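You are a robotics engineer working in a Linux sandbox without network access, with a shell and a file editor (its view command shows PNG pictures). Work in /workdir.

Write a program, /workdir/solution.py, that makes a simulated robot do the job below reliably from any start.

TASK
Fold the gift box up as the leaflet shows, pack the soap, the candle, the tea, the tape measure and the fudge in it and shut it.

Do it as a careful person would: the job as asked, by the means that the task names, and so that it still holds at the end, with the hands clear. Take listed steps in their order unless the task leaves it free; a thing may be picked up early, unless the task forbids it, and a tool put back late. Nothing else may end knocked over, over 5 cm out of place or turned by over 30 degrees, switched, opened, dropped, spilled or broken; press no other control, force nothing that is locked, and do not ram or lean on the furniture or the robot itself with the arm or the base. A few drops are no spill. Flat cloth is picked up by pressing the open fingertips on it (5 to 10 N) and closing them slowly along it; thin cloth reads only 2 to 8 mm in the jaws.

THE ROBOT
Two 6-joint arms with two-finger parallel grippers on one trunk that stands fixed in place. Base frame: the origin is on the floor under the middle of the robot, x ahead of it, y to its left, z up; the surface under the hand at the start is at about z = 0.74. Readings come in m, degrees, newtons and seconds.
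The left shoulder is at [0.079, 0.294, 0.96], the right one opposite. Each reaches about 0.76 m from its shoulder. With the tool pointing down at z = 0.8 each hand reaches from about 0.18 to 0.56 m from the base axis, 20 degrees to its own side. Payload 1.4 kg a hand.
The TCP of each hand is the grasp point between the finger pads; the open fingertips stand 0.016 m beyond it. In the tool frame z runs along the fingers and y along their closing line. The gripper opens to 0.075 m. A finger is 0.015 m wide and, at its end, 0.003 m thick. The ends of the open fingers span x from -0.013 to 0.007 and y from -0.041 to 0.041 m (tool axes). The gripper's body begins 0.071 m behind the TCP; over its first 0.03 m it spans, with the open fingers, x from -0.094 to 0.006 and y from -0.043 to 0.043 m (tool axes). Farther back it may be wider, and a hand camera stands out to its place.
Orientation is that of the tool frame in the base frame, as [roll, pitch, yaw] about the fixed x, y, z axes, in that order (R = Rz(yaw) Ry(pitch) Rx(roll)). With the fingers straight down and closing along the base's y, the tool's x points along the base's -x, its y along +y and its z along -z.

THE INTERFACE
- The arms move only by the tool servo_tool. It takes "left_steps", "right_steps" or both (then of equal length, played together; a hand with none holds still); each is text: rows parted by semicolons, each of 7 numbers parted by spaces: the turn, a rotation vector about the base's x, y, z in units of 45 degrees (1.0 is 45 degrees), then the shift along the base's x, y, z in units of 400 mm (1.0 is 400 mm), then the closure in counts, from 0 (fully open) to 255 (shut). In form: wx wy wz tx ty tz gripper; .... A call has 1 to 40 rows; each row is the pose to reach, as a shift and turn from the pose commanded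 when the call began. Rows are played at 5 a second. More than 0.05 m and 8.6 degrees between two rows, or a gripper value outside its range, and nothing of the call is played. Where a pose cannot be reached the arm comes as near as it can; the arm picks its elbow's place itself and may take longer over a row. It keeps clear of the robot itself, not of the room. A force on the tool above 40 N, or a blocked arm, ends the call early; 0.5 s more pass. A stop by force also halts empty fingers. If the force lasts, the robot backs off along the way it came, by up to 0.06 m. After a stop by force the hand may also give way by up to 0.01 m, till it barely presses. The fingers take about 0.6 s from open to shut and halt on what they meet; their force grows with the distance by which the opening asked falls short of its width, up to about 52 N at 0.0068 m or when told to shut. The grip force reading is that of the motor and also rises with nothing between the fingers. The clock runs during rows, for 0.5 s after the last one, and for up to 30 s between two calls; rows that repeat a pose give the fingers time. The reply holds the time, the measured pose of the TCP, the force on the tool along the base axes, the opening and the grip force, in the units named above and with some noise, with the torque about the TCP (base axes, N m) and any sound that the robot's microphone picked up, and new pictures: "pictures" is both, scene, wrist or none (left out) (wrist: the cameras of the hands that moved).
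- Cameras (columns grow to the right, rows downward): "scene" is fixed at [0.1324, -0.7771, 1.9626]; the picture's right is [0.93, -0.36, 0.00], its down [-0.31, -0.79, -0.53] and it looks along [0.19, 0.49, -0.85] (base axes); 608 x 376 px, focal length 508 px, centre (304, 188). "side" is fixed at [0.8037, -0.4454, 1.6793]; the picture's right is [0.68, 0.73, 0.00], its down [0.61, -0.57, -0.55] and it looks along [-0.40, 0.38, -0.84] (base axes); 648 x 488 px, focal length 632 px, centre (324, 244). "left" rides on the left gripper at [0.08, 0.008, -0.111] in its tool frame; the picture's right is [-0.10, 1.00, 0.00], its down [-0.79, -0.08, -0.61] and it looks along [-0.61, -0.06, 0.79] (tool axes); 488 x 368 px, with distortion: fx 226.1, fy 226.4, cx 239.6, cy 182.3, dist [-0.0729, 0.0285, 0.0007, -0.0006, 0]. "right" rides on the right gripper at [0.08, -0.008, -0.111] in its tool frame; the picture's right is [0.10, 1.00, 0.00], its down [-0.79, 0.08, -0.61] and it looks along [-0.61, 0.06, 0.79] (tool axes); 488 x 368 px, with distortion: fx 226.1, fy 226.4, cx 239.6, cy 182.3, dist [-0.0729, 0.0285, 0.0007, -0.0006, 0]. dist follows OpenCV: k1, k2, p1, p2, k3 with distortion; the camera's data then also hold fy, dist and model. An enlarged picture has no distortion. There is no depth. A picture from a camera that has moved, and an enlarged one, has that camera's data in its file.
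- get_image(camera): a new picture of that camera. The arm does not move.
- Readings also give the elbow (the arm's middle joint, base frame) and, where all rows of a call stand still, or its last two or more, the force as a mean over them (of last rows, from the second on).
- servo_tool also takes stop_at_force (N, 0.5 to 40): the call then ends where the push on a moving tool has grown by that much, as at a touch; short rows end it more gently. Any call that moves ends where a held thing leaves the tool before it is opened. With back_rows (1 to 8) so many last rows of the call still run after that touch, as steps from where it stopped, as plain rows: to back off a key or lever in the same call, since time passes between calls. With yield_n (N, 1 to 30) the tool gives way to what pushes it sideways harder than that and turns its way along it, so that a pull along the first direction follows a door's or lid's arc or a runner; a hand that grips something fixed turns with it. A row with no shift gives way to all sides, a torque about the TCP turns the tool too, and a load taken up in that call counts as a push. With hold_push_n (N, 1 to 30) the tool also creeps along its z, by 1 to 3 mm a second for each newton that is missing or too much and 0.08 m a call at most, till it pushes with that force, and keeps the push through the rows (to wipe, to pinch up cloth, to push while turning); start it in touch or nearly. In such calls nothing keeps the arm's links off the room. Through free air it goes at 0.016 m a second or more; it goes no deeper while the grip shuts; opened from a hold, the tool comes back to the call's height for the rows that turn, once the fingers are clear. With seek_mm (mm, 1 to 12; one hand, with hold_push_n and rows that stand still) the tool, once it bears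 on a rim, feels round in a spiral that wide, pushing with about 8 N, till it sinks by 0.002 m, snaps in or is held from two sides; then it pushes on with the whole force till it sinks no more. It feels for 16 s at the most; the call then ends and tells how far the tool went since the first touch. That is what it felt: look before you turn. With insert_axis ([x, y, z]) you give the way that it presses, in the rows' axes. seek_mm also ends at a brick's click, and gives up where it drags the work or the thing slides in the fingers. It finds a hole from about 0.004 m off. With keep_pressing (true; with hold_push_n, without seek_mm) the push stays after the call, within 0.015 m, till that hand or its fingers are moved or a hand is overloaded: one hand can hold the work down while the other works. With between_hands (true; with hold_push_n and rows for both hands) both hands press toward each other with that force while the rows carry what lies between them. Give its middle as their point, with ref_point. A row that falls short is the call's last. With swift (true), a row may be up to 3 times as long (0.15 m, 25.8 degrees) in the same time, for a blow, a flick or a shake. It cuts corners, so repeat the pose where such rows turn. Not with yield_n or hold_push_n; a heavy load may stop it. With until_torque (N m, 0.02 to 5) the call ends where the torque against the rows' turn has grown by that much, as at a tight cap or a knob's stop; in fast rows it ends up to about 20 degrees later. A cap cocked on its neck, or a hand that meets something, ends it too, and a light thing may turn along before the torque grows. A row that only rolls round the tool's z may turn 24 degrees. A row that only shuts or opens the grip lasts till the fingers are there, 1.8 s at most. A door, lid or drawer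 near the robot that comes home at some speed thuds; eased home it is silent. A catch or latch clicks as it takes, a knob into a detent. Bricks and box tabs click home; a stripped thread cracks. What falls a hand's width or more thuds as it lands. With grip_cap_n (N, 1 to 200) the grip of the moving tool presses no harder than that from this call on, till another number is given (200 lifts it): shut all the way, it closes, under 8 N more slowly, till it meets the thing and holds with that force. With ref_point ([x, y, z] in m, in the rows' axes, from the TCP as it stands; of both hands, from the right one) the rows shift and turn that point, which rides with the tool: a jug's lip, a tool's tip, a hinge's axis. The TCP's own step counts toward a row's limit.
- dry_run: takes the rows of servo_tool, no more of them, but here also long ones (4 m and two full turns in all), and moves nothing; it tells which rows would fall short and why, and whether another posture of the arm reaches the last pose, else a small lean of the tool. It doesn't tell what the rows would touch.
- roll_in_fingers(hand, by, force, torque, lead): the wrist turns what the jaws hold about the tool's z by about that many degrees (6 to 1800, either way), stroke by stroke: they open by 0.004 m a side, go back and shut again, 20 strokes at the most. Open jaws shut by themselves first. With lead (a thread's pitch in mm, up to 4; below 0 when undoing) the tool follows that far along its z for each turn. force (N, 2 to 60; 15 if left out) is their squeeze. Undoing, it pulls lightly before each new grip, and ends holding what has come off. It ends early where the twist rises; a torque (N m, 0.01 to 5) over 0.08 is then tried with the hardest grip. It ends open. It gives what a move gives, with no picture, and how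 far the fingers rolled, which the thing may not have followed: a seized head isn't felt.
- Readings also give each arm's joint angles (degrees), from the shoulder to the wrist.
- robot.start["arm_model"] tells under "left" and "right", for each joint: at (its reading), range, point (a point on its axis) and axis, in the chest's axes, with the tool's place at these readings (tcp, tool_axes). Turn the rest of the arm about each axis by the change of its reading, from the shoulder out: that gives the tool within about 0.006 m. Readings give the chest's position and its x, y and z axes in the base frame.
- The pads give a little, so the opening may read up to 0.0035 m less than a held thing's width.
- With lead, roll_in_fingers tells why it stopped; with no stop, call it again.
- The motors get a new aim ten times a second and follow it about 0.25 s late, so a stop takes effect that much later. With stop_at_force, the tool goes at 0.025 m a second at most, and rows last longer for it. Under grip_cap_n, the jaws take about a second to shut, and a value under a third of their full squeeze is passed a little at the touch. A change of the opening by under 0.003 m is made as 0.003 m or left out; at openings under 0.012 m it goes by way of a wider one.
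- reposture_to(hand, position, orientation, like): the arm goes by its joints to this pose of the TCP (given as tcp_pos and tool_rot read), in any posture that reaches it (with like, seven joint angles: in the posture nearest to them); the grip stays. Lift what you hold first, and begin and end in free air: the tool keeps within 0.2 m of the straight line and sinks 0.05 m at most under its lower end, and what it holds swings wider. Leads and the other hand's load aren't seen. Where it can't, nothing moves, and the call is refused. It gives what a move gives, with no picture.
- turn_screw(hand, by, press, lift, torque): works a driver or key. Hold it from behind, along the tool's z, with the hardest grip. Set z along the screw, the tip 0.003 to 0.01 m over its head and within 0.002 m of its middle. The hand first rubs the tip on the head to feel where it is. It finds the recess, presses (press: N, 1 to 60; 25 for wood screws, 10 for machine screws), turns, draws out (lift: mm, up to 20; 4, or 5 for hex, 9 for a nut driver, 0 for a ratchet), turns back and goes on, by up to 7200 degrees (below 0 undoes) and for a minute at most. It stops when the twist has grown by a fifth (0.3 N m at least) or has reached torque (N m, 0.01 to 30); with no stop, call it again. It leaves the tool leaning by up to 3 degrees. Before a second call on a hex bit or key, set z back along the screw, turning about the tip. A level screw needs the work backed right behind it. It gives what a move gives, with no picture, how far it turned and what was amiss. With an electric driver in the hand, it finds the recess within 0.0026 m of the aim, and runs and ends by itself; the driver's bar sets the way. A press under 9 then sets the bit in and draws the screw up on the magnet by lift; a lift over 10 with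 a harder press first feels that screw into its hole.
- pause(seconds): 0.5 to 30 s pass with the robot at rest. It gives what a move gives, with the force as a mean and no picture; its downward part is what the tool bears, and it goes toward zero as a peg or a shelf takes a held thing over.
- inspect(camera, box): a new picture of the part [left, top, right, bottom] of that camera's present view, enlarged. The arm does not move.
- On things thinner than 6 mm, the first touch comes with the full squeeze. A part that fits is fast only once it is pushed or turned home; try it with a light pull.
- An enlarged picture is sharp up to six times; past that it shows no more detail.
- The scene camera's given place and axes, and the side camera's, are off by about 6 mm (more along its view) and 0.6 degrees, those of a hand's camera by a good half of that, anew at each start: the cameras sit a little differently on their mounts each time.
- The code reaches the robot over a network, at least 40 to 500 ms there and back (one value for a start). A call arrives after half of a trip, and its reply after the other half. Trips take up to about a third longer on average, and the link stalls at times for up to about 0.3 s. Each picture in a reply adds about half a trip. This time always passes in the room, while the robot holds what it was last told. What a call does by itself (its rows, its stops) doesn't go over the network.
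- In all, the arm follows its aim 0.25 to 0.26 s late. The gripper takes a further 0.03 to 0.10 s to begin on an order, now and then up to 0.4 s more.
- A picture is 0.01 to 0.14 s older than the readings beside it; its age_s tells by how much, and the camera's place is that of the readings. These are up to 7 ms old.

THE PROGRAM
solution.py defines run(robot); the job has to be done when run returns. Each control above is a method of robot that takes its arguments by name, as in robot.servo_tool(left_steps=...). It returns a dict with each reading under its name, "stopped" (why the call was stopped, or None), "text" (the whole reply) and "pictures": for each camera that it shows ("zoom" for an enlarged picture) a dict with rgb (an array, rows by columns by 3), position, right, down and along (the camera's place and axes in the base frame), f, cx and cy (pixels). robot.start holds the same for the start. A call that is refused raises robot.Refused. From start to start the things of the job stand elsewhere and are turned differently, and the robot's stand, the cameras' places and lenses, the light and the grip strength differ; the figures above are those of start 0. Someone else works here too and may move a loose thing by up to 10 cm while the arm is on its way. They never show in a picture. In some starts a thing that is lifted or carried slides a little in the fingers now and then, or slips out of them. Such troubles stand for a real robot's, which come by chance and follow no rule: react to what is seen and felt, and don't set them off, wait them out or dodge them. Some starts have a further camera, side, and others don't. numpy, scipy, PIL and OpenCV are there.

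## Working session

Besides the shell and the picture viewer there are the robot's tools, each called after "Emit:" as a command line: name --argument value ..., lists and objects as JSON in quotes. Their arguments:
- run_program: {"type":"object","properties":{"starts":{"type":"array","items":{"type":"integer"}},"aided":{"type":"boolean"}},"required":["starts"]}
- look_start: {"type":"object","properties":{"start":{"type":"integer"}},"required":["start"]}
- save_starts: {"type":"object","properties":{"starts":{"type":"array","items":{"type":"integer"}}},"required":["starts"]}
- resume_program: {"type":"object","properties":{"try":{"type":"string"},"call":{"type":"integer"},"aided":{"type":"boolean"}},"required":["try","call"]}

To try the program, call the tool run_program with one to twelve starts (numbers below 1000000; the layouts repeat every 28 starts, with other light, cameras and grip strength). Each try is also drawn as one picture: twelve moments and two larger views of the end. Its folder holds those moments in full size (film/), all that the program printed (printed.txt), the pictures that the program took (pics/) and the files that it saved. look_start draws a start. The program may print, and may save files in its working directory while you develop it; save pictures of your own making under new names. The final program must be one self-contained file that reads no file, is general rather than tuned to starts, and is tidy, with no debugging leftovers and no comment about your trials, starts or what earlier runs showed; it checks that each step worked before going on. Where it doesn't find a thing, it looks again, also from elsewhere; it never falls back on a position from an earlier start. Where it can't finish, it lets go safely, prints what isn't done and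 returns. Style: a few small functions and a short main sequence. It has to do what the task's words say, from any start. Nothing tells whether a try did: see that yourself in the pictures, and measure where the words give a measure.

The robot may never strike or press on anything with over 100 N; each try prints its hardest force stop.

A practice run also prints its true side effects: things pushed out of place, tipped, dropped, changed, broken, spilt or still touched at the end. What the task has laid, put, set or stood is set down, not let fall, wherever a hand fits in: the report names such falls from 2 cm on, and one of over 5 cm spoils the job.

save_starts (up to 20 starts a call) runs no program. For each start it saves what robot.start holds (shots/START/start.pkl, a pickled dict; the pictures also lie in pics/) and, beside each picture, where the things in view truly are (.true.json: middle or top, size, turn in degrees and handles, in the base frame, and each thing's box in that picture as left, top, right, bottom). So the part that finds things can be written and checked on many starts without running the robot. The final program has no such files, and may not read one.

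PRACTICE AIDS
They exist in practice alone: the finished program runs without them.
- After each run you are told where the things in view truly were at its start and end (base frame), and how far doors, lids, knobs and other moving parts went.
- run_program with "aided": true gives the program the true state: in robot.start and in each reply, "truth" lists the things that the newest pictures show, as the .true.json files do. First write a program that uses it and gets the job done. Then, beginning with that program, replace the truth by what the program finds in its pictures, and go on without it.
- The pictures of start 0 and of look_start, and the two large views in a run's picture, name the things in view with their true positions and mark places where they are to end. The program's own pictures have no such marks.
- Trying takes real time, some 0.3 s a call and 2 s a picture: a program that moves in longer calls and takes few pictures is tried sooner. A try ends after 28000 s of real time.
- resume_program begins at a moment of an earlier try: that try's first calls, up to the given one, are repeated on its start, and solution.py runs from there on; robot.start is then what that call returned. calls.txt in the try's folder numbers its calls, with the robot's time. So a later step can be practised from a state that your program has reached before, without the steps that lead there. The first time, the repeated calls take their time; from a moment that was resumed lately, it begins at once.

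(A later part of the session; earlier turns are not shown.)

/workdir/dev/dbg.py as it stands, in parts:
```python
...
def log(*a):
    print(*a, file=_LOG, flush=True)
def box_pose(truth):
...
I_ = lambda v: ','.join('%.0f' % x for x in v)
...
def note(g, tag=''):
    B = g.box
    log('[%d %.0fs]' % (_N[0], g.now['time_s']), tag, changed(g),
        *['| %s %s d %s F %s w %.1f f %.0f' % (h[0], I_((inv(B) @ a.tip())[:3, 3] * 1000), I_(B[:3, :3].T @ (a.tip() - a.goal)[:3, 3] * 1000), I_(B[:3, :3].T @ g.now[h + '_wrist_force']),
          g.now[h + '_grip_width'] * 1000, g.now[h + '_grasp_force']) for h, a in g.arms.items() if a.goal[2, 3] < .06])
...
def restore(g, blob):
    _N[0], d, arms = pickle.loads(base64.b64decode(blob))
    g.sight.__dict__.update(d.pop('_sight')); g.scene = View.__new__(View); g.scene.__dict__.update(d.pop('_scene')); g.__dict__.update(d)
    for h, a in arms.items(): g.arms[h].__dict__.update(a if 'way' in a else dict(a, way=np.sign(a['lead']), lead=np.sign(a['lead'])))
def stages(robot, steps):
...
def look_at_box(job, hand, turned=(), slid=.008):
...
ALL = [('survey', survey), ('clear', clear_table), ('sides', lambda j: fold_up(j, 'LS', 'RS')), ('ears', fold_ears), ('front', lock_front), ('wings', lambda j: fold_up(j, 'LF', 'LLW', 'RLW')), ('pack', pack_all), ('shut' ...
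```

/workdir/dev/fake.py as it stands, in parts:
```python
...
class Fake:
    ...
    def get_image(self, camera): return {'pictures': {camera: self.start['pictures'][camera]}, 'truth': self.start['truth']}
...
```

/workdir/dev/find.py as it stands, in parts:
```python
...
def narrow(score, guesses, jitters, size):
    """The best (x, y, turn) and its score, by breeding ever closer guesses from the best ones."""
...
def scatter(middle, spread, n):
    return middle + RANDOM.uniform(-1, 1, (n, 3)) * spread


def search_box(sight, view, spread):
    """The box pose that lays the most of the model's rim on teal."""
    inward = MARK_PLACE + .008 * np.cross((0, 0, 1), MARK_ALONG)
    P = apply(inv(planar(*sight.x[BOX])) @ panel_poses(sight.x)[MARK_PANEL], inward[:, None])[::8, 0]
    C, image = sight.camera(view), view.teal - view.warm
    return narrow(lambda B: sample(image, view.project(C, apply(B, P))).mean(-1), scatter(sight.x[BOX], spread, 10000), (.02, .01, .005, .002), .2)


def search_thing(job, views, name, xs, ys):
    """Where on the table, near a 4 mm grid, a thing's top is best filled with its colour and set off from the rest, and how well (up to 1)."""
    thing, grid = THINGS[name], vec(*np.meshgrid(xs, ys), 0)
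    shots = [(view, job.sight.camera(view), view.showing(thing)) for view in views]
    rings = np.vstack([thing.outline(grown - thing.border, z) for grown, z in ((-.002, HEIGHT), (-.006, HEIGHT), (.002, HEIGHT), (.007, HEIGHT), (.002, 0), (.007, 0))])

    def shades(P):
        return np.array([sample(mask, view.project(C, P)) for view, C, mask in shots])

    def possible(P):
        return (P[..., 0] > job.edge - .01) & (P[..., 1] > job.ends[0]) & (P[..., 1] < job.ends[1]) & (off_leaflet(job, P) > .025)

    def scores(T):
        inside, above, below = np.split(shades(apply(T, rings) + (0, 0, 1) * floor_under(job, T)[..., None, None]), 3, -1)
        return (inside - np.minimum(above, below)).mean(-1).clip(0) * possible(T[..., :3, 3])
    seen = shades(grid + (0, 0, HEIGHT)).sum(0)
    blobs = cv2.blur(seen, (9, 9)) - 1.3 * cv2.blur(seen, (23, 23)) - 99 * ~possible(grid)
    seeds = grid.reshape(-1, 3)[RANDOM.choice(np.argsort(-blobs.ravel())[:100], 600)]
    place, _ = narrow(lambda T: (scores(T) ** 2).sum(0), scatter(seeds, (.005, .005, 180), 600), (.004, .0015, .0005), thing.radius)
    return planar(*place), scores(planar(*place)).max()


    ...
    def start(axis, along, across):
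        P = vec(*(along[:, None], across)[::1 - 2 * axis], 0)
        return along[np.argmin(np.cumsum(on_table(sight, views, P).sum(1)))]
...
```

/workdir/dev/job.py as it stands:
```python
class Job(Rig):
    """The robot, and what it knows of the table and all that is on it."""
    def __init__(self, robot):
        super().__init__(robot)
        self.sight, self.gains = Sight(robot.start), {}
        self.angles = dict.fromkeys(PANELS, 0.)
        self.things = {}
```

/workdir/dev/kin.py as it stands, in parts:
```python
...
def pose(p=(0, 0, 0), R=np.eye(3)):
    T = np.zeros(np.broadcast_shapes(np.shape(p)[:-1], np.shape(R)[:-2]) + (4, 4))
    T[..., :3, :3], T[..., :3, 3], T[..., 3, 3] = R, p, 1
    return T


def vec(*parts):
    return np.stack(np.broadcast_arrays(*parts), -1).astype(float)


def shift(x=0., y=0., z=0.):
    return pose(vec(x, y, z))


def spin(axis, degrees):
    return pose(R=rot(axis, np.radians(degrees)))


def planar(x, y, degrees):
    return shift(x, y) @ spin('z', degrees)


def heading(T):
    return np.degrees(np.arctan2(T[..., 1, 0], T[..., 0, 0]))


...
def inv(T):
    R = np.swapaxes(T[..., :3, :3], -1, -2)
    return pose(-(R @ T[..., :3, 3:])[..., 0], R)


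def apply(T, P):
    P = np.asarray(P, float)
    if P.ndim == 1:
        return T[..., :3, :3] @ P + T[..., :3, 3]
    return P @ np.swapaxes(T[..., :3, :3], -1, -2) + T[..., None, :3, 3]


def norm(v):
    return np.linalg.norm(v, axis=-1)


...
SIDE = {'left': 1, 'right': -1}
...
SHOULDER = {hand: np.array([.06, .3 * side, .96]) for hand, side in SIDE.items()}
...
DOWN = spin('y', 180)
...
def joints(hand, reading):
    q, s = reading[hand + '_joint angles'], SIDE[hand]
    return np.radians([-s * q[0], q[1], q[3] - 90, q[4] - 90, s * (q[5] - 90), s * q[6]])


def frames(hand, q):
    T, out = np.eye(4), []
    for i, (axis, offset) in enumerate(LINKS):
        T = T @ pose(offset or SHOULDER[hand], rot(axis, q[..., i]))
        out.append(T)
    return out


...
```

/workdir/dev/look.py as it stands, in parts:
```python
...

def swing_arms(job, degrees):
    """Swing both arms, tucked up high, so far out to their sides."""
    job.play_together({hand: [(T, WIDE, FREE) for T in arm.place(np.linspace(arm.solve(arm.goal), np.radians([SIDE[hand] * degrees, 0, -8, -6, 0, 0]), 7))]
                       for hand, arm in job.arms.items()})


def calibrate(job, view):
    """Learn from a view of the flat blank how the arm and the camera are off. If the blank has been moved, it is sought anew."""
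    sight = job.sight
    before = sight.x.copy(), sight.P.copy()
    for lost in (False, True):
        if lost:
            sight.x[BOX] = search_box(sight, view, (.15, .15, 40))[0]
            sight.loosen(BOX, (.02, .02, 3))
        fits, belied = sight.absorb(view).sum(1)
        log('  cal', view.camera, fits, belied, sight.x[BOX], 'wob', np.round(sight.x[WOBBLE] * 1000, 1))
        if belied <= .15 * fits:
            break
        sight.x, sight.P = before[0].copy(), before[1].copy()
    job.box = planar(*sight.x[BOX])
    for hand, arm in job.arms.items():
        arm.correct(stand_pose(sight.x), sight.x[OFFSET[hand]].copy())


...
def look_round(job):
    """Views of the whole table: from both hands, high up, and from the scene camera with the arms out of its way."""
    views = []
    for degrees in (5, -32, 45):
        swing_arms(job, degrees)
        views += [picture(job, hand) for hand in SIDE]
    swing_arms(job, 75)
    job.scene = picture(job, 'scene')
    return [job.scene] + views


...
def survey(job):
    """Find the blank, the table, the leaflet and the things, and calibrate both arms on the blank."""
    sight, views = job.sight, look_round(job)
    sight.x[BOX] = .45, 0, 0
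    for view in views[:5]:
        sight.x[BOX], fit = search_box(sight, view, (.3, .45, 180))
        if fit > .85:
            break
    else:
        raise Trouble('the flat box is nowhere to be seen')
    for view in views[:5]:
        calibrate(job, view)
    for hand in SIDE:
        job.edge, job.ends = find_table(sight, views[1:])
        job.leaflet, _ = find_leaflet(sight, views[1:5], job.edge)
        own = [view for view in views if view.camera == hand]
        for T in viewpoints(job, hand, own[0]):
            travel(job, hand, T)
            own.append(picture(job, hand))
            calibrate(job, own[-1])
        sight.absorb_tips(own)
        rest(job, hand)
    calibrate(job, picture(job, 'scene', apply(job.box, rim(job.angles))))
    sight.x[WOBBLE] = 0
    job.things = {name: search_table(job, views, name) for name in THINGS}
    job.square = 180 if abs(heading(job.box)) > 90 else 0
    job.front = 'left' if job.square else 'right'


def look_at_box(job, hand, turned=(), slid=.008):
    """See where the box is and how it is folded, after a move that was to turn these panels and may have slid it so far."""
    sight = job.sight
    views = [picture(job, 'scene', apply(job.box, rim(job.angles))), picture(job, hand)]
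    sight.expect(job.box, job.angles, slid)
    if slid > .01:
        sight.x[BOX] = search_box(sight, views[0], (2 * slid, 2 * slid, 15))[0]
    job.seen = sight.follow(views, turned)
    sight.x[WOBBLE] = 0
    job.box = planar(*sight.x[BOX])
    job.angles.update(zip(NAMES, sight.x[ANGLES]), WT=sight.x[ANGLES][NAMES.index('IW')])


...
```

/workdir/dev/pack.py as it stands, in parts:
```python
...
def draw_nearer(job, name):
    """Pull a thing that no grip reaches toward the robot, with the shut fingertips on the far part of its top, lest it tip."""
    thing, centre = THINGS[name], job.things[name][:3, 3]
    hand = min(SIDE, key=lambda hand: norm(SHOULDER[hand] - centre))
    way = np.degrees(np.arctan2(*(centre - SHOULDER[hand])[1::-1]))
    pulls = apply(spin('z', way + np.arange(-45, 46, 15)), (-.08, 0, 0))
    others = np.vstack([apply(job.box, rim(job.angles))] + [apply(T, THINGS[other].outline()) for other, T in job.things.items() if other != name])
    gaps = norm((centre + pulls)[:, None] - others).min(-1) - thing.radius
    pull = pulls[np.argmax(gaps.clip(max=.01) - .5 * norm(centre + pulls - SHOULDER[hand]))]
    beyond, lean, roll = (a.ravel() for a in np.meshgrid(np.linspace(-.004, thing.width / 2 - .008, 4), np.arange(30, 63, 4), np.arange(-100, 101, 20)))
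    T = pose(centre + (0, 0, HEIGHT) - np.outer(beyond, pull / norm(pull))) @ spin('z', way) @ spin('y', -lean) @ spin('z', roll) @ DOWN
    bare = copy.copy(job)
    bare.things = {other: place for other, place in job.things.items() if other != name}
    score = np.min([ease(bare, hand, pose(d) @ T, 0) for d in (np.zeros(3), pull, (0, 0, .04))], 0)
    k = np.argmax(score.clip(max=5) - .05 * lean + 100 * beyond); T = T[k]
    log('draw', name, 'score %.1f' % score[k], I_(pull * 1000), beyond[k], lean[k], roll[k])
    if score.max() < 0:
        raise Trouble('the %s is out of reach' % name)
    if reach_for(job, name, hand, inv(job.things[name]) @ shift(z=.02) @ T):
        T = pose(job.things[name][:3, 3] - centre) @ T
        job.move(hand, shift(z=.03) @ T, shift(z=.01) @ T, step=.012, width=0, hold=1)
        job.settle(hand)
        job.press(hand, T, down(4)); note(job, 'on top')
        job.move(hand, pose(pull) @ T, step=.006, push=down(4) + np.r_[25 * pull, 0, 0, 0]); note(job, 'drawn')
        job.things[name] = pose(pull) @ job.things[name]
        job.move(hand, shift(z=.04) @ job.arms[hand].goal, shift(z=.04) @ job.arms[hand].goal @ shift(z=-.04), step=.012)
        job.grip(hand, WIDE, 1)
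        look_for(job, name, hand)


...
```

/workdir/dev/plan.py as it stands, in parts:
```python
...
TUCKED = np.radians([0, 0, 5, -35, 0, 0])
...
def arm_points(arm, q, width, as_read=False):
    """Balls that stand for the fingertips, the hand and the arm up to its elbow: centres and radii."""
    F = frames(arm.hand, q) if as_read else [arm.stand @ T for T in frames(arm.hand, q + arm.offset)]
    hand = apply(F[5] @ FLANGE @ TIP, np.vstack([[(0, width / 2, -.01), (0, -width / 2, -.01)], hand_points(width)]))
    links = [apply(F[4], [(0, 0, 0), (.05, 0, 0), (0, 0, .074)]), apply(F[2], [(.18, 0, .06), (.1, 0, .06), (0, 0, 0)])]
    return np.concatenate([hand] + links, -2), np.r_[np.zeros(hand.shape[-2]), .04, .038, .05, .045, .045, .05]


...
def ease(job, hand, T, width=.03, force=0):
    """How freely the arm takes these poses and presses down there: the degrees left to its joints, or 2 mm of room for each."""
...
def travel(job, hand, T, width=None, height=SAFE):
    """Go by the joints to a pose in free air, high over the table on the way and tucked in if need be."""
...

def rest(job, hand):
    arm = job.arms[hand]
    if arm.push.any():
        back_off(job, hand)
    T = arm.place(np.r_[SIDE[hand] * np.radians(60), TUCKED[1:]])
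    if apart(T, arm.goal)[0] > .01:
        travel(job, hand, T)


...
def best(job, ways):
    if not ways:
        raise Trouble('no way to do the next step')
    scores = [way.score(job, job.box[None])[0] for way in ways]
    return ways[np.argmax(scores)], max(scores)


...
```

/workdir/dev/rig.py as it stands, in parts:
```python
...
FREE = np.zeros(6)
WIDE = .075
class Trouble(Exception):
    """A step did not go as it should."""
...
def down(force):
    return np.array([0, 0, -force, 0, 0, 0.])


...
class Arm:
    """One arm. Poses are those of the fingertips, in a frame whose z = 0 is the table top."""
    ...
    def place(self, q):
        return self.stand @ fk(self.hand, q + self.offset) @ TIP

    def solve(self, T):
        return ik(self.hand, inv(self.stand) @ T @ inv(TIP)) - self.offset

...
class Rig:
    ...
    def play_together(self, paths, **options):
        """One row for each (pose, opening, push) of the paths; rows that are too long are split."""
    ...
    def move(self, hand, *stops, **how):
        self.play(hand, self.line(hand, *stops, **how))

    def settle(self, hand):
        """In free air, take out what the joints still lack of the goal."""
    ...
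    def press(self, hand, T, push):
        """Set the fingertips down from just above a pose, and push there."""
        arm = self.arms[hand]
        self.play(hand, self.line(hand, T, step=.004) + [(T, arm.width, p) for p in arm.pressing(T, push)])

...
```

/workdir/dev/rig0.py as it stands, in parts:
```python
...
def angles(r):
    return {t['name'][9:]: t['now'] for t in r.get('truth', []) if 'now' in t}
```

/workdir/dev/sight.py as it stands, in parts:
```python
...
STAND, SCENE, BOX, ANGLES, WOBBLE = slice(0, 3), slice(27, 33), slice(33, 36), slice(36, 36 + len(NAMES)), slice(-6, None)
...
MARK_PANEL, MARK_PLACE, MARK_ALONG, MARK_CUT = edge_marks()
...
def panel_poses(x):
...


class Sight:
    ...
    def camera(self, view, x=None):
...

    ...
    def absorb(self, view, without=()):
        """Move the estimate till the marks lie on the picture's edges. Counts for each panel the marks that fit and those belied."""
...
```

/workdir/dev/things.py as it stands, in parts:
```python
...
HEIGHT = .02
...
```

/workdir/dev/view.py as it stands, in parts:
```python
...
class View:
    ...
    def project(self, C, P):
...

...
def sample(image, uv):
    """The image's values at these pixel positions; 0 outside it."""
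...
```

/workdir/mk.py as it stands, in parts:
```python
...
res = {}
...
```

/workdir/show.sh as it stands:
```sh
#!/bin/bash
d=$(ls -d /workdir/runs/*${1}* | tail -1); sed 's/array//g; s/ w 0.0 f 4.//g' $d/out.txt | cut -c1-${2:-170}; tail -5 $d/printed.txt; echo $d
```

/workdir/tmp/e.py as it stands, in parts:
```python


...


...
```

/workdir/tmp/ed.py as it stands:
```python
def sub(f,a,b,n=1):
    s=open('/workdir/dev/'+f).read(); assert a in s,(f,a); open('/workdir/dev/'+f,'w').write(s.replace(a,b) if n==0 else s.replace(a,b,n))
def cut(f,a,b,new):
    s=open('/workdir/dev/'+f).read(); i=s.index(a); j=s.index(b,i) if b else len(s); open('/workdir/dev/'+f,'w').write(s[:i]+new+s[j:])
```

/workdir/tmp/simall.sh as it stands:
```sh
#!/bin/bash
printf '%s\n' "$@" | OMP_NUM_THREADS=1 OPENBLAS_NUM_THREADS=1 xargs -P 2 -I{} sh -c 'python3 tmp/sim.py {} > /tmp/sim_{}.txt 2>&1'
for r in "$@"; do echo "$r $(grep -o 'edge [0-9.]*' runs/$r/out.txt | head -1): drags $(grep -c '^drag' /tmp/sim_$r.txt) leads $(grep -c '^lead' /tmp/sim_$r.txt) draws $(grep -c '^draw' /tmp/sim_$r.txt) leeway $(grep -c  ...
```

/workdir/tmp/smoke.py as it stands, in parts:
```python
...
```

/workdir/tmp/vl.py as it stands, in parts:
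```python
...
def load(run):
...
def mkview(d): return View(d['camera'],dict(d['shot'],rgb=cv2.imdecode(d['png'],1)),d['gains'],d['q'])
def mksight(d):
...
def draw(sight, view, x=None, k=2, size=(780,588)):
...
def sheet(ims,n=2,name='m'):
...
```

Emit:
resume_program --try "069_start8" --call 100 --aided true

```text
start 8: the program ran to its end; ended at 254 s after 14 calls; force stops 0; side effects: gift box is still touched; gift box right side is still touched; picture: runs/072_start8/film.png
truly, at the start (base frame, m): gift box middle [0.424, 0.001, 0.741], turned -173.0 degrees; soap middle [0.319, 0.248, 0.75], turned 177.0 degrees; gift box inside top [0.424, -0.001, 0.743], turned -173.0 degrees; candle middle [0.412, 0.268, 0.75], turned 73.0 degrees; tea middle [0.542, 0.242, 0.75], turned -84.0 degrees; tape measure middle [0.35, -0.38, 0.749], turned 42.0 degrees; fudge middle [0.391, -0.501, 0.75], turned 57.0 degrees; gift box right lid wing middle [0.353, -0.241, 0.741], turned to 0.0 degrees (shut 90.0, open 0.0); gift box right back ear middle [0.329, -0.128, 0.741], turned to 0.0 degrees (shut 90.0, open 0.0); gift box lid middle [0.453, -0.224, 0.741], turned to 0.0 degrees (shut 90.0, open 0.0); gift box back wall middle [0.439, -0.114, 0.741], turned to -0.0 degrees (shut 90.0, open 0.0); gift box right side middle [0.313, -0.013, 0.741], turned to 0.0 degrees (shut 90.0, open 0.0); gift box lid flap middle [0.467, -0.33, 0.741], turned to 0.0 degrees (shut 90.0, open 0.0); gift box left lid wing middle [0.554, -0.214, 0.741], turned to 0.0 degrees (shut 90.0, open 0.0); gift box left back ear middle [0.549, -0.099, 0.741], turned to 0.0 degrees (shut 90.0, open 0.0); gift box left side middle [0.534, 0.016, 0.741], turned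 to 0.0 degrees (shut 90.0, open 0.0)
truly, at the end (base frame, m): gift box middle [0.42, 0.001, 0.741], turned -172.0 degrees; soap middle [0.414, 0.559, 0.75], turned -150.0 degrees; gift box inside top [0.42, -0.001, 0.743], turned -172.0 degrees; candle middle [0.307, 0.559, 0.75], turned 4.0 degrees; tea middle [0.34, 0.47, 0.75], turned 31.0 degrees; tape measure middle [0.474, -0.552, 0.749], turned 151.0 degrees; fudge middle [0.391, -0.501, 0.75], turned 57.0 degrees; gift box right side middle [0.309, -0.014, 0.742], turned to 0.2 degrees (shut 90.0, open 0.0); gift box right front ear middle [0.294, 0.103, 0.742], turned to 0.0 degrees (shut 90.0, open 0.0); gift box right back ear middle [0.325, -0.129, 0.742], turned to 0.1 degrees (shut 90.0, open 0.0); gift box front wall middle [0.404, 0.116, 0.742], turned to 0.0 degrees (shut 90.0, open 0.0); gift box back wall middle [0.435, -0.114, 0.742], turned to 0.1 degrees (shut 90.0, open 0.0); gift box wall top middle [0.4, 0.144, 0.742], turned to -0.0 degrees (shut 90.0, open 0.0); gift box inner wall middle [0.397, 0.171, 0.742], turned to -0.0 degrees (shut 90.0, open 0.0); gift box left side middle [0.53, 0.016, 0.742], turned to 0.0 degrees (shut 90.0, open 0.0); gift box right lid wing middle [0.35, -0.241, 0.742], turned to 0.0 degrees (shut 90.0, open 0.0)
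truly, parts that move: gift box right lid wing turns from 90 (shut) to 0 (open) degrees: 0 at the start, 0 to 0 on the way, 0 at the end; gift box right back ear turns from 90 (shut) to 0 (open) degrees: 0 at the start, 0 to 0.1 on the way, 0.1 at the end; gift box lid turns from 90 (shut) to 0 (open) degrees: 0 at the start, 0 to 0 on the way, 0 at the end; gift box back wall turns from 90 (shut) to 0 (open) degrees: -0 at the start, -0 to 0.1 on the way, 0.1 at the end; gift box right side turns from 90 (shut) to 0 (open) degrees: 0 at the start, 0 to 0.2 on the way, 0.2 at the end; gift box lid flap turns from 90 (shut) to 0 (open) degrees: 0 at the start, 0 to 0 on the way, 0 at the end; gift box left lid wing turns from 90 (shut) to 0 (open) degrees: 0 at the start, 0 to 0 on the way, 0 at the end; gift box left back ear turns from 90 (shut) to 0 (open) degrees: 0 at the start, 0 to 0 on the way, 0 at the end
```

```bash
cd /workdir; for d in $(ls -d runs/* | tail -1); do grep -v '^  File\|^    [a-z~^]' $d/out.txt | cut -c1-170; done
```

```text
[-53.   41.1  11.7 -63.8  -6.2 -28.2] [[-0.   -1.   -0.02]
 [-0.98 -0.    0.21]
 [-0.21  0.02 -0.98]] [  0.       0.     -23.      -0.1014   0.8564   0.    ]
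[105 240s] pressed  | l 111,-3,2 d -1,-3,0 F 1,0,26 w 74.9 f 0
[106 242s] still  | l 111,-3,2 d -1,-3,0 F 1,0,27 w 74.9 f 0
[107 242s] still  | l 111,-3,2 d -1,-3,0 F 1,-1,26 w 74.9 f 0
[108 243s] closing  | l 111,-3,2 d -1,-3,0 F -1,-1,27 w 74.9 f 0
     [0.11, -0.72, 0.01] [-0.4674  0.7736  0.1666  1.3333  0.511   0.3896]
[109 245s] closing  | l 110,-3,4 d -2,-3,1 F -2,1,25 w 73.0 f 7
     [0.17, -0.49, -0.06] [-0.3674  0.5736  0.1666  1.3333  0.611   0.4896]
[110 246s] closing  | l 109,-3,4 d -3,-3,2 F -2,0,26 w 69.8 f 6
     [0.17, -0.41, -0.02] [-0.3674  0.5736  0.1666  1.3333  0.711   0.3896]
[111 247s] closing  | l 109,-3,4 d -3,-3,2 F -1,2,26 w 65.9 f 7
     [0.19, -0.44, -0.03] [-0.3674  0.6736 -0.0334  1.4333  0.811   0.3896]
[112 248s] closing  | l 109,-3,3 d -3,-3,1 F -0,-1,27 w 63.4 f 10
     [0.13, -0.43, -0.03] [-0.4674  0.7736 -0.0334  1.4333  0.911   0.3896]
[113 253s] closing  | l 109,-2,4 d -3,-2,2 F -1,1,27 w 62.7 f 16
     [0.18, -0.57, -0.04] [-0.4674  0.6736 -0.0334  1.3333  0.911   0.4896]
[114 254s] closing  | l 109,-2,4 d -3,-2,2 F -1,1,26 w 62.7 f 16
     [0.2, -0.52, -0.06] [-0.4674  0.6736 -0.0334  1.3333  0.911   0.4896]
Traceback (most recent call last):
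KeyError
```

```bash
cd /workdir && cat > tmp/d1.py <<'E'
exec(open('/workdir/tmp/vl.py').read())
V=load('069_start1'); S=mksight(V[0]); ims=[]
order=[V[6]]+V[:6]
for d in order[:5]:
    v=mkview(d); S.x[BOX]=.45,0,0
    p,fit=search_box(S,v,(.3,.45,180)); print(d['camera'],p,fit,d['gains'])
    S.x[BOX]=p; v.x=S.x.copy(); ims.append(draw(S,v,size=(500,330)))
ims.append(cv2.resize(np.uint8(255*np.dstack([mkview(order[0]).teal,mkview(order[0]).warm,0*mkview(order[0]).warm])),(500,330)))
sheet(ims,3)
E
python3 tmp/d1.py
```

```text
scene [  0.3896  -0.1091 -85.7964] 0.3310953 [0.8449 1.     1.3359]
left [ 0.2925  0.1569 74.0789] 0.39466047 [0.8499 1.     1.3472]
right [  0.4996   0.0347 -88.9202] 0.34471422 [0.8015 1.     1.4201]
left [  0.3373   0.1416 156.8536] 0.6459168 [0.8499 1.     1.3472]
right [  0.3305   0.0387 155.6067] 0.66036916 [0.8015 1.     1.4201]
```

View /workdir/tmp/m.png

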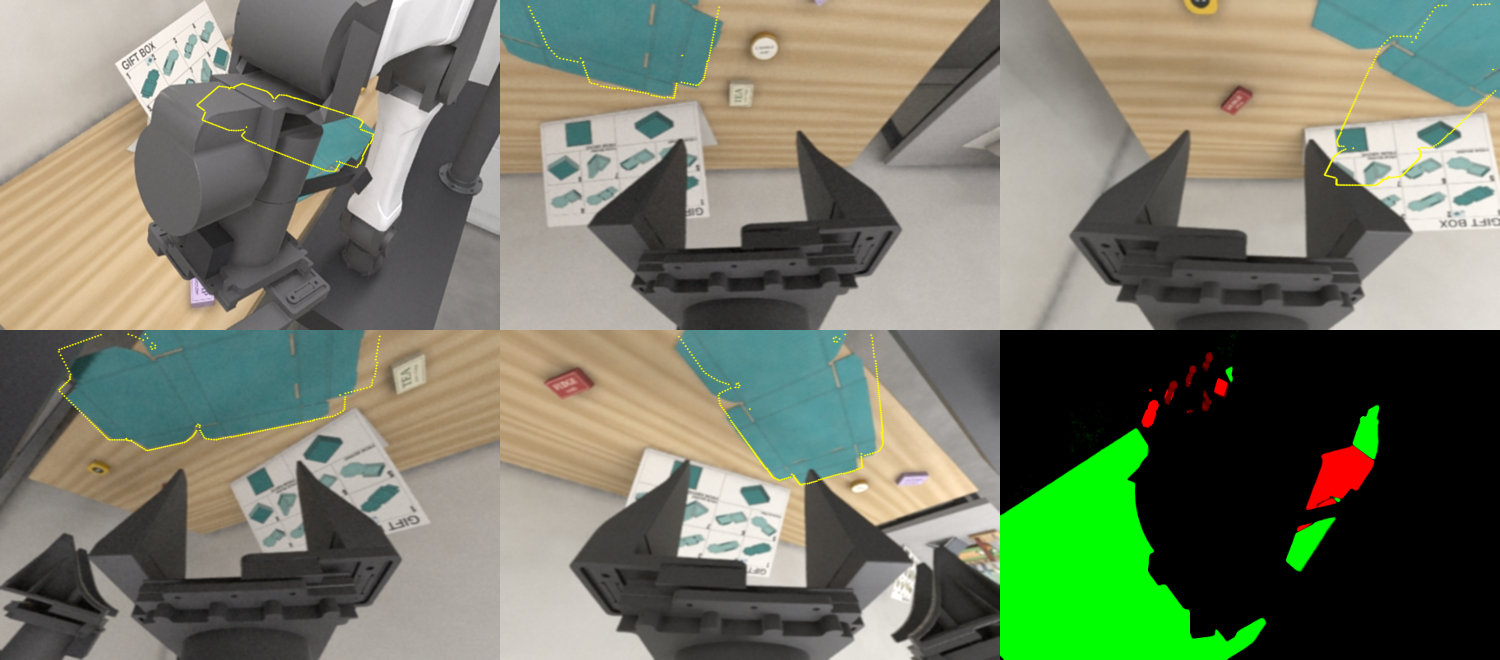

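```bash
cd /workdir && python3 - <<'E'
import pickle,glob,numpy as np
for s in sorted(int(f.split('/')[1]) for f in glob.glob('shots/*/start.pkl')):
    d=pickle.load(open('shots/%d/start.pkl'%s,'rb')); p=d['pictures']; c=p['scene']
    print(s,np.round(c['position'],2),'%.0f'%c['f'],c['rgb'].shape[1::-1], 'side' in p and np.round(p['side']['position'],2), end=' | ' if s%2==0 else '\n')
E
```

```text
0 [ 0.13 -0.78  1.96] 508 (608, 376) [ 0.8  -0.45  1.68] | 1 [0.01 0.74 1.42] 449 (608, 376) [ 0.75 -0.7   1.42]
2 [0.31 0.8  2.03] 471 (608, 376) [ 0.08 -0.32  1.74] | 3 [ 0.86 -0.63  1.39] 474 (608, 376) [0.11 0.07 1.86]
4 [0.26 1.12 1.73] 516 (608, 376) [ 0.5  -0.67  1.51] | 5 [ 0.31 -0.78  1.5 ] 360 (608, 376) [ 0.92 -0.69  1.5 ]
6 [ 0.37 -0.51  1.72] 374 (608, 376) [0.39 0.74 1.66] | 7 [-0.12 -0.62  1.93] 516 (608, 376) [0.36 0.85 1.38]
8 [0.87 0.52 1.57] 426 (608, 376) [0.31 0.92 1.81] | 9 [ 0.25 -0.58  1.57] 385 (608, 376) [0.7  0.78 1.57]
10 [ 0.37 -0.64  1.45] 374 (608, 376) [ 0.97 -0.32  1.6 ] | 11 [-0.08 -0.74  1.39] 478 (608, 376) [ 0.85 -0.81  1.39]
12 [0.75 0.58 1.7 ] 396 (608, 376) [-0.33  1.33  1.93] | 13 [ 0.71 -0.73  1.55] 381 (608, 376) [ 0.02 -0.29  2.17]
14 [0.34 0.58 1.67] 407 (608, 376) [-0.18  0.89  2.23] | 15 [0.05 0.38 1.69] 350 (608, 376) [0.5  0.77 1.47]
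16 [0.75 0.51 1.68] 327 (608, 376) [-0.41 -0.65  2.27] | 17 [0.3  0.57 1.72] 390 (608, 376) [ 0.72 -0.68  1.6 ]
18 [-0.   -0.76  2.02] 452 (608, 376) [0.11 0.52 1.75] | 19 [0.   0.66 2.04] 496 (608, 376) [0.88 0.67 2.04]
20 [0.77 0.67 1.5 ] 336 (608, 376) [ 0.2  -0.73  1.54] | 21 [0.75 0.81 1.89] 470 (608, 376) [-0.01 -0.69  1.45]
22 [0.42 0.83 1.39] 516 (608, 376) [0.08 0.77 1.93] | 23 [ 0.23 -0.63  1.58] 345 (608, 376) [0.86 0.62 1.58]
24 [0.21 0.8  1.38] 460 (608, 376) [0.79 0.64 1.5 ] | 25 [-0.36 -0.75  1.55] 516 (608, 376) [0.9  0.71 1.49]
26 [0.15 0.85 1.94] 516 (608, 376) [-0.04 -0.47  1.68] | 27 [ 0.8  -0.37  1.66] 396 (608, 376) [0.18 0.12 1.78]
```

```bash
cd /workdir && cat > tmp/occ.py <<'E'
exec(open('/workdir/tmp/vl.py').read())
import json
for s in range(28):
    d=pickle.load(open('shots/%d/start.pkl'%s,'rb')); eye=np.array(d['pictures']['scene']['position'])-(0,0,.74)
    hand='left' if eye[1]>0 else 'right'; arm=Arm(hand,d)
    G=vec(*np.meshgrid(np.linspace(.25,.6,8),np.linspace(-.3,.3,13)),0).reshape(-1,3)
    out=[]
    for sw in (45,60,75,90,105,120,135):
        q=np.r_[SIDE[hand]*np.radians(sw),TUCKED[1:]]
        P,r=arm_points(arm,q,.075); F=frames(hand,q)
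        P=np.vstack([P,apply(arm.stand@F[1],[(0,0,z) for z in (0,.07,.14,.2)])]); r=np.r_[r+.01,[.045]*4]
        u=(G-eye)/norm(G-eye)[:,None]; gap=norm(np.cross(u[:,None],P-eye))-r
        out.append('%3.0f'%(100*(gap.min(1)<0).mean()))
    if max(map(int,out))>8: print(s,eye.round(2),*out)
E
python3 tmp/occ.py
```

```text
0 [ 0.13 -0.78  1.22]  17   4   0   0   0   0   0
1 [0.01 0.74 0.68]  13  46  93  71   1   0   0
4 [0.26 1.12 0.99]  37  12   0   0   0   0   0
5 [ 0.31 -0.78  0.76]  36   1   0   0   0   0   0
7 [-0.12 -0.62  1.19]  27  18  12   7   3   3   2
9 [ 0.25 -0.58  0.83]  12   0   0   0   0   0   0
11 [-0.08 -0.74  0.65]  23  23  43  95  71  10   8
18 [-0.   -0.76  1.28]  23  12   4   0   0   0   0
19 [0.   0.66 1.3 ]  15   7   1   0   0   0   0
23 [ 0.23 -0.63  0.84]  21   2   0   0   0   0   0
24 [0.21 0.8  0.64]  64  64   0   0   0   0   0
25 [-0.36 -0.75  0.81]  36  37  38  38  65  77  59
26 [0.15 0.85 1.2 ]  21   8   0   0   0   0   0
```

```bash
cd /workdir && python3 - <<'E'
exec(open('/workdir/tmp/ed.py').read())
cut('find.py','def search_box','def search_thing','''def search_box(sight, views, spread):
    """The box pose that lays the most of the model's rim on teal, and how many views' worth of it that is."""
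    inward = MARK_PLACE + .008 * np.cross((0, 0, 1), MARK_ALONG)
    P = apply(inv(planar(*sight.x[BOX])) @ panel_poses(sight.x)[MARK_PANEL], inward[:, None])[::8, 0]
    shots = [(view, sight.camera(view), view.teal - view.warm) for view in views]

    def score(B):
        return sum(sample(image, view.project(C, apply(B, P))).mean(-1) for view, C, image in shots)
    return narrow(score, scatter(sight.x[BOX], spread, 10000), (.02, .01, .005, .002), .2)


''')
sub('look.py',"search_box(sight, view, (.15, .15, 40))","search_box(sight, [view], (.15, .15, 40))")
sub('look.py',"search_box(sight, views[0], (2 * slid, 2 * slid, 15))","search_box(sight, views, (2 * slid, 2 * slid, 15))")
cut('look.py',"    for view in views[:5]:\n        sight.x[BOX], fit","    for view in views[:5]:\n        calibrate","""    sight.x[BOX], fit = search_box(sight, views[:1] + views[:5], (.3, .45, 180))
    if fit < 1:
        raise Trouble('the flat box is nowhere to be seen')
""")
cut('look.py',"def swing_arms","def calibrate",'''def swing_arms(job, swings):
    """Swing both arms, tucked up high, to these angles of their first joints."""
    job.play_together({hand: [(T, WIDE, FREE) for T in arm.place(np.linspace(arm.solve(arm.goal), np.r_[swings[hand], np.radians([0, -8, -6, 0, 0])], 7))]
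                       for hand, arm in job.arms.items()})


''')
sub('look.py',"swing_arms(job, degrees)\n","swing_arms(job, {hand: np.radians(side * degrees) for hand, side in SIDE.items()})\n")
sub('look.py',"swing_arms(job, 75)","swing_arms(job, job.aside)")
sub('plan.py',"def rest(job, hand):",'''def out_of_sight(arm, eye):
    """The swing to its side at which the tucked arm hides the least of the table from a camera."""
    swings = SIDE[arm.hand] * np.radians(np.arange(60, 121, 15))
    P, r = arm_points(arm, vec(swings, *TUCKED[1:]), WIDE)
    rays = vec(*np.meshgrid(np.linspace(.25, .6, 8), np.linspace(-.3, .3, 13)), 0).reshape(-1, 1, 1, 3) - eye
    hidden = (norm(np.cross(rays, P - eye)) / norm(rays) < r + .02).any(-1).mean(0)
    return swings[np.argmin(hidden + .1 * abs(swings))]


def rest(job, hand):''')
sub('plan.py',"np.r_[SIDE[hand] * np.radians(60), TUCKED[1:]]","np.r_[job.aside[hand], TUCKED[1:]]")
sub('job.py',"        self.angles =","""        eye = np.subtract(robot.start['pictures']['scene']['position'], (0, 0, .74))
        self.aside = {hand: out_of_sight(arm, eye) for hand, arm in self.arms.items()}
        self.angles =""")
sub('dbg.py',"g.__dict__.update(d)\n","g.__dict__.update({'aside': {h: s * np.radians(60) for h, s in SIDE.items()}, **d})\n")
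E
cat > tmp/d1.py <<'E'
exec(open('/workdir/tmp/vl.py').read())
for run in sorted(glob.glob('runs/069*')):
    V=load(run[5:]); S=mksight(V[0]); order=[V[6]]+V[:6]; views=[mkview(d) for d in order]
    S.x[BOX]=.45,0,0; t0=time.time(); p,fit=search_box(S,views[:1]+views[:5],(.3,.45,180))
    t=box_pose(sum((d['truth'] for d in order),[])); E=inv(t)@planar(*p)
    d=pickle.load(open('shots/%s/start.pkl'%run.split('start')[1],'rb')); eye=np.array(d['pictures']['scene']['position'])-(0,0,.74)
    print(run,'%.2f'%fit,I_(E[:2,3]*1000),'%.0f'%heading(E),'%.1fs'%(time.time()-t0),[round(np.degrees(out_of_sight(Arm(h,d),eye))) for h in SIDE])
E
python3 tmp/d1.py
```

```text
runs/069_start0 3.84 2,-7 0 1.2s [60, -75]
runs/069_start1 1.87 47,92 -16 1.0s [120, -60]
runs/069_start10 3.98 23,168 178 1.0s [60, -60]
runs/069_start12 3.34 7,4 -1 1.0s [60, -60]
runs/069_start2 5.02 -5,10 -0 1.2s [60, -60]
runs/069_start3 4.14 2,5 1 1.1s [60, -60]
runs/069_start4 3.98 7,3 -1 1.1s [75, -60]
runs/069_start5 4.37 -11,1 0 1.4s [60, -60]
runs/069_start6 4.73 -4,10 0 1.0s [60, -60]
runs/069_start7 3.32 -16,9 2 0.9s [60, -120]
runs/069_start8 4.67 0,24 1 1.1s [60, -60]
runs/069_start9 4.01 10,156 178 1.3s [60, -60]
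```

```bash
cd /workdir && python3 - <<'E'
exec(open('/workdir/tmp/ed.py').read())
cut('look.py',"    sight.x[BOX] = .45, 0, 0\n","    for view in views[:5]:\n        calibrate","""    sight.x[BOX] = find_blank(sight, views[:5])
""")
sub('find.py',"def search_thing",'''def find_blank(sight, views):
    """Of the poses that single views suggest for the flat box, the one whose edges all of them bear out best."""
    found = []
    for view in views:
        trial = copy.deepcopy(sight)
        trial.x[BOX] = .45, 0, 0
        trial.x[BOX] = search_box(trial, [view], (.3, .45, 180))[0]
        fits, belied = sum(trial.absorb(other).sum(1) for other in [view] + views)
        found.append((fits - 2 * belied, *trial.x[BOX]))
    log('  blank', np.array(found)[:, 0])
    if max(found)[0] < 150:
        raise Trouble('the flat box is nowhere to be seen')
    return max(found)[1:]


def search_thing''')
sub('look.py',"search_box(sight, views, (2 * slid","search_box(sight, views[:1], (2 * slid")
E
sed -i 's/^    S.x\[BOX\]=.45,0,0; t0=time.time(); p,fit=search_box(S,views\[:1\]+views\[:5\],(.3,.45,180))/    t0=time.time(); p=find_blank(S,views[:5]); fit=0/' tmp/d1.py; python3 tmp/d1.py | paste - -
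```

```text
  blank [1354. -309. -578. 1302. 1269.]	runs/069_start0 0.00 -4,-5 1 3.7s [60, -75]
  blank [-1140.  -295. -1017.   852.   880.]	runs/069_start1 0.00 -17,-0 -1 3.7s [120, -60]
  blank [1366. 1327. 1329. -109. -256.]	runs/069_start10 0.00 -6,-1 -0 3.9s [60, -60]
  blank [ 1332.  1174. -1485.  1261.  1290.]	runs/069_start12 0.00 -1,-4 1 3.5s [60, -60]
  blank [1437. 1400. 1380. 1431. -235.]	runs/069_start2 0.00 -1,0 0 4.1s [60, -60]
  blank [1426. 1297. -584. 1357. 1416.]	runs/069_start3 0.00 -0,-4 0 4.0s [60, -60]
  blank [ 1557.  -928.  -630. -1211.  1547.]	runs/069_start4 0.00 -3,10 -1 4.0s [75, -60]
  blank [1635. -710. 1609. 1610. 1620.]	runs/069_start5 0.00 2,-3 -0 4.2s [60, -60]
  blank [1327. 1275. 1241. 1328. 1317.]	runs/069_start6 0.00 10,1 -0 4.5s [60, -60]
  blank [ 1323.  1205. -1521.  1237.  1274.]	runs/069_start7 0.00 11,-3 -1 4.0s [60, -120]
  blank [1532. 1384. 1455. 1506. 1501.]	runs/069_start8 0.00 14,5 -1 4.2s [60, -60]
  blank [1551. 1432. -691. 1514. 1540.]	runs/069_start9 0.00 -4,-2 0 4.0s [60, -60]
```

```bash
cd /workdir && grep -A4 '^draw' runs/069_start5/out.txt | grep -v sees | head -12 | cut -c1-150; grep -h 'tea moved' runs/069_start5/out.txt | head -5; ls runs/069_start5/pics | tail -12 | tr '\n' ' '; grep -h 'empty\|picked' runs/069*/out.txt | awk '{print $4, $(NF-2), $NF}' | sort | tr '\n' ';'
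```

```text
draw tea score 6.4 -76,25,0 0.016 54 -100
[94 212s] tea moved -1,0,1 err 1,1,-1 z 750
[98 220s] on top  | l 158,420,24 d 4,3,4 F -6,-1,5 w 0.0 f 44
[99 224s] drawn  | l 65,418,7 d -9,-2,-13 F 4,0,1 w 0.0 f 44
--
draw tea score 6.2 -76,25,0 0.016 50 -100
[106 231s] tea moved -0,-0,-0 err 3,1,-1 z 750
[110 240s] on top  | l 150,419,24 d 5,3,4 F -2,-0,6 w 0.0 f 39
[111 243s] drawn  | l 59,416,6 d -6,-2,-14 F 4,1,2 w 0.0 f 39
--
draw tea score 9.7 -75,27,0 0.016 46 -100
  found tea 749,260 -0 fit 0.52
[94 212s] tea moved -1,0,1 err 1,1,-1 z 750
[103 228s] tea moved 18,69,-0 err 3,1,-1 z 750
[106 231s] tea moved -0,-0,-0 err 3,1,-1 z 750
[115 247s] tea moved 32,62,-1 err 19,18,-2 z 764
[130 272s] tea moved -16,-0,-83 err 3,18,-85 z 764
153_right.json 153_right.png 155_left.json 155_left.png 156_right.json 156_right.png 158_scene.json 158_scene.png 161_left.json 161_left.png 162_zoom.json 162_zoom.png candle 0.3 0;candle 51.8 15;candle 51.9 13;candle 52.0 13;candle 52.0 14;candle 52.2 14;candle 52.2 14;candle 52.2 15;candle 52.3 14;candle 52.4 15;fudge 35.7 5;fudge 35.7 6;fudge 35.8 6;fudge 35.8 7;fudge 35.8 8;fudge 35.9 5;fudge 35.9 6;fudge 35.9 6;fudge 36.0 5;fudge 36.4 6;soap 44.6 13;soap 44.7 12;soap 44.7 14;soap 44.7 15;soap 44.8 13;soap 44.8 13;soap 44.8 17;soap 44.9 15;soap 44.9 9;soap 45.2 8;soap 46.3 9;tape 47.5 14;tape 47.6 12;tape 47.6 14;tape 47.6 14;tape 47.6 14;tape 47.6 15;tape 47.7 13;tape 47.7 14;tape 47.7 14;tape 47.7 14;tape 47.9 12;tea 46.9 11;tea 47.0 12;tea 47.0 12;tea 47.0 15;tea 47.1 11;tea 47.1 12;tea 47.1 13;tea 47.2 11;tea 47.2 11;tea 47.3 11;
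```

```bash
cd /workdir && cat > tmp/e.py <<'E'


def exp(job):
    name, hand = 'tea', 'left'
    def where():
        t = [t for t in job.robot.get_image(camera='scene')['truth'] + job.robot.get_image(camera='left')['truth'] if t['name'] == name][0]
        return job.D @ planar(*t['centre'][:2], t['yaw']), t['centre'][2]
    for n in ('fudge', 'tape measure', 'candle', 'soap'): job.things.pop(n)
    job.things = {}
    for lean, roll, width, force in [(58, -60, 0, 4), (57, -80, 0, 4), (56, -50, .03, 4), (54, -100, 0, 10), (44, -100, 0, 4), (50, -100, 0, 4)]:
        W, z = where(); centre = W[:3, 3]
        way = np.degrees(np.arctan2(*(centre - SHOULDER[hand])[1::-1])); pull = apply(spin('z', way), (-.015, 0, 0))
        T = pose(centre + (0, 0, HEIGHT) - .5 * pull) @ spin('z', way) @ spin('y', -lean) @ spin('z', roll) @ DOWN
        T = shift(z=width / 2 * abs(T[2, 1])) @ T
        if ease(job, hand, T[None], 0)[0] < 0: log('no reach', lean, roll); continue
        travel(job, hand, shift(z=.03) @ T @ shift(z=-.03), width, height=.03)
        job.move(hand, shift(z=.01) @ T, step=.012, hold=1); job.settle(hand)
        job.press(hand, T, down(force)); note(job, 'on top')
        job.move(hand, pose(pull) @ T, step=.004, push=down(force) + np.r_[100 * pull, 0, 0, 0], hold=2); note(job, 'drawn')
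        job.move(hand, shift(z=.04) @ job.arms[hand].goal, shift(z=.04) @ job.arms[hand].goal @ shift(z=-.04), step=.012)
        W2, z = where(); log('RESULT', lean, roll, width, force, I_((W2 - W)[:2, 3] * 1000), z)


def run(robot):
    stages(robot, ALL[:1] + [('x', exp)])
E
python3 mk.py 069_start5:survey; python3 tmp/smoke.py 15 300
```

```text
resume 069_start5 call 38 t 77.3
t for t in job.robot.get_image(camera='scene')['truth'] + job.robot.get_image(camera='left')['truth'] if t['name'] == name][0]
        ~~~~~~~~~~~~~~~~~~~~~~~~~~~~~~~~~~~~~~~~~~~~~~~~~~~~~~~~~~~~~~~~~~~~~~~~~~~~~~~~~~~~~~~~~~~~~~~~~~~~~~~~~~~~~~~~~~~~~~~~~~~~^^^
IndexError: list index out of range
```

Emit:
resume_program --try "069_start5" --call 38 --aided true

```text
start 5: the program ran to its end; ended at 136 s after 39 calls; force stops 0; side effects: gift tea is still touched; picture: runs/073_start5/film.png
truly, at the start (base frame, m): gift box middle [0.519, -0.098, 0.741], turned -17.0 degrees; soap middle [0.387, 0.142, 0.75], turned -124.0 degrees; gift box inside top [0.52, -0.096, 0.743], turned -17.0 degrees; candle middle [0.553, 0.358, 0.75], turned 23.0 degrees; tea middle [0.772, 0.263, 0.75], turned -95.0 degrees; tape measure middle [0.445, -0.361, 0.749], turned 173.0 degrees; fudge middle [0.471, -0.449, 0.75], turned -72.0 degrees; gift box left front ear middle [0.379, -0.178, 0.741], turned to -0.0 degrees (shut 90.0, open 0.0); gift box left side middle [0.413, -0.066, 0.741], turned to 0.0 degrees (shut 90.0, open 0.0); gift box front wall middle [0.486, -0.209, 0.741], turned to -0.0 degrees (shut 90.0, open 0.0); gift box wall top middle [0.478, -0.236, 0.741], turned to -0.0 degrees (shut 90.0, open 0.0); gift box inner wall middle [0.47, -0.262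, 0.741], turned to 0.0 degrees (shut 90.0, open 0.0); gift box left back ear middle [0.446, 0.045, 0.741], turned to 0.0 degrees (shut 90.0, open 0.0); gift box right front ear middle [0.592, -0.242, 0.741], turned to -0.0 degrees (shut 90.0, open 0.0); gift box back wall middle [0.553, 0.014, 0.741], turned to -0.0 degrees (shut 90.0, open 0.0); gift box right side middle [0.626, -0.13, 0.741], turned to 0.0 degrees (shut 90.0, open 0.0)
truly, at the end (base frame, m): gift box middle [0.519, -0.098, 0.741], turned -17.0 degrees; soap middle [0.387, 0.142, 0.75], turned -124.0 degrees; gift box inside top [0.52, -0.096, 0.743], turned -17.0 degrees; candle middle [0.553, 0.358, 0.75], turned 23.0 degrees; tea middle [0.752, 0.266, 0.75], turned -94.0 degrees; tape measure middle [0.445, -0.361, 0.749], turned 173.0 degrees; fudge middle [0.471, -0.449, 0.75], turned -72.0 degrees; gift box lid flap middle [0.615, 0.222, 0.741], turned to 0.0 degrees (shut 90.0, open 0.0); gift box right lid wing middle [0.682, 0.094, 0.741], turned to 0.0 degrees (shut 90.0, open 0.0); gift box lid middle [0.584, 0.12, 0.741], turned to 0.0 degrees (shut 90.0, open 0.0); gift box left lid wing middle [0.489, 0.152, 0.741], turned to 0.0 degrees (shut 90.0, open 0.0); gift box right back ear middle [0.659, -0.019, 0.741], turned to 0.0 degrees (shut 90.0, open 0.0); gift box back wall middle [0.553, 0.014, 0.741], turned to -0.0 degrees (shut 90.0, open 0.0); leaflet middle [0.873, -0.048, 0.873], turned -89.0 degrees; gift box left back ear middle [0.446, 0.045, 0.741], turned to 0.0 degrees (shut 90.0, open 0.0); gift box right side middle [0.626, -0.13, 0.741], turned to 0.0 degrees (shut 90.0, open 0.0)
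truly, parts that move: gift box left front ear turns from 90 (shut) to 0 (open) degrees: -0 at the start, -0 to -0 on the way, -0 at the end; gift box left side turns from 90 (shut) to 0 (open) degrees: 0 at the start, 0 to 0 on the way, 0 at the end; gift box front wall turns from 90 (shut) to 0 (open) degrees: -0 at the start, -0 to -0 on the way, -0 at the end; gift box wall top turns from 90 (shut) to 0 (open) degrees: -0 at the start, -0 to -0 on the way, -0 at the end; gift box inner wall turns from 90 (shut) to 0 (open) degrees: 0 at the start, 0 to 0 on the way, 0 at the end; gift box left back ear turns from 90 (shut) to 0 (open) degrees: 0 at the start, 0 to 0 on the way, 0 at the end; gift box right front ear turns from 90 (shut) to 0 (open) degrees: -0 at the start, -0 to -0 on the way, -0 at the end; gift box back wall turns from 90 (shut) to 0 (open) degrees: -0 at the start, -0 to -0 on the way, -0 at the end
```

```bash
cd /workdir; ./show.sh "" 130
```

```text
[45 92s] on top  | l 147,425,26 d 3,4,6 F 1,0,5
[46 94s] drawn  | l 128,421,27 d -1,3,7 F 5,1,2
RESULT 58 -60 0 4 -3,0 0.75
[55 105s] on top  | l 146,420,25 d 5,-0,5 F -3,-1,5
[56 107s] drawn  | l 127,416,25 d 1,-0,5 F 3,1,2
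RESULT 57 -80 0 4 -3,0 0.75
[66 120s] on top  | l 144,422,37 d 6,3,7 F -2,-1,4 w 29.7 f 0
[67 122s] drawn  | l 125,418,36 d 2,3,7 F 5,2,4 w 29.7 f 0
RESULT 56 -50 0.03 4 -16,3 0.75
  NOTE 77 stopped in row 11 (left hand): the arm was blocked; the commanded pose is now the measured one [0.1, -0.3, 0.8] [0.2, -0
TROUBLE stopped in row 11 (left hand): the arm was blocked; the commanded pose is now the measured one
/workdir/runs/073_start5
```

```bash
cd /workdir && python3 - <<'E'
exec(open('/workdir/tmp/ed.py').read())
sub('pack.py',"np.arange(30, 63, 4), np.arange(-100, 101, 20)","np.arange(30, 63, 2), np.arange(-100, 101, 10)")
sub('pack.py',"    bare = copy.copy(job)\n","    T, lean, beyond, roll = (a[abs(T[:, 2, 1]) < .64] for a in (T, lean, beyond, roll))  # else the finger's slippery back touches, not its pad\n    bare = copy.copy(job)\n")
open('/workdir/tmp/e.py','w').write('''

def run(robot):
    stages(robot, ALL)
''')
E
tmp/simall.sh 068_start{5,2}; grep -h '^draw' /tmp/sim_068_start{5,2}.txt; python3 mk.py; python3 tmp/smoke.py 12 300
cat > tmp/dl.py <<'E'
exec(open('/workdir/tmp/vl.py').read())
# exercise the debug wrapper of look_at_box on recorded pictures
V=load('069_start0'); shots=V[-2:]
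class R:
    start={}; last={}
    def g(s,cam):
        d=[d for d in shots if d['camera']==cam][0]; s.last=dict(truth=d['truth']); p=dict(d['shot'],rgb=cv2.imdecode(d['png'],1)); return dict(pictures={cam:p,'zoom':p})
    def get_image(s,camera): return s.g(camera)
    def inspect(s,camera,box): return s.g(camera)
r=R(); r.start=pickle.load(open('/workdir/shots/0/start.pkl','rb')); g=Job(r); restore(g,base64.b64encode(open('/workdir/runs/069_start0/cp_clear.pkl','rb').read()))
import os; os.chdir('/tmp/smoke'); g.angles['LS']=15
look_at_box(g,shots[1]['camera'],['LS'])
E
python3 tmp/dl.py
```

```text
068_start5 edge 0.300: drags 1 leads 6 draws 2 leeway 0 cpu 34 == pack 1271s cpu 2 
068_start2 edge 0.344: drags 2 leads 7 draws 1 leeway 0 cpu 31 == pack 1263s cpu 2 
draw tea score 5.7 -76,25,0 0.002666666666666667 56 -50
draw tea score 5.4 -77,23,0 0.016 30 -100
draw fudge score 9.2 -80,2,0 0.009999999999999998 36 -100
10 0 [  0.5492   0.101  153.4106] wob [-0. -0. -0.  0. -0. -0.]
  cal right 139 1 [  0.5518   0.1024 153.6363] wob [ 0.1 -0.1 -0.  -0.1 -0.   0.1]
  cal left 112 0 [  0.5517   0.1026 153.6382] wob [-0. -0. -0. -0. -0.  0.]
  cal right 139 1 [  0.5521   0.1023 153.6967] wob [ 0. -0. -0. -0. -0.  0.]

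[108 0s 0.8] look moved 2,0,0 fits 453/0 err 1,-0,-0.8 LS=7.6(+0.1)
```

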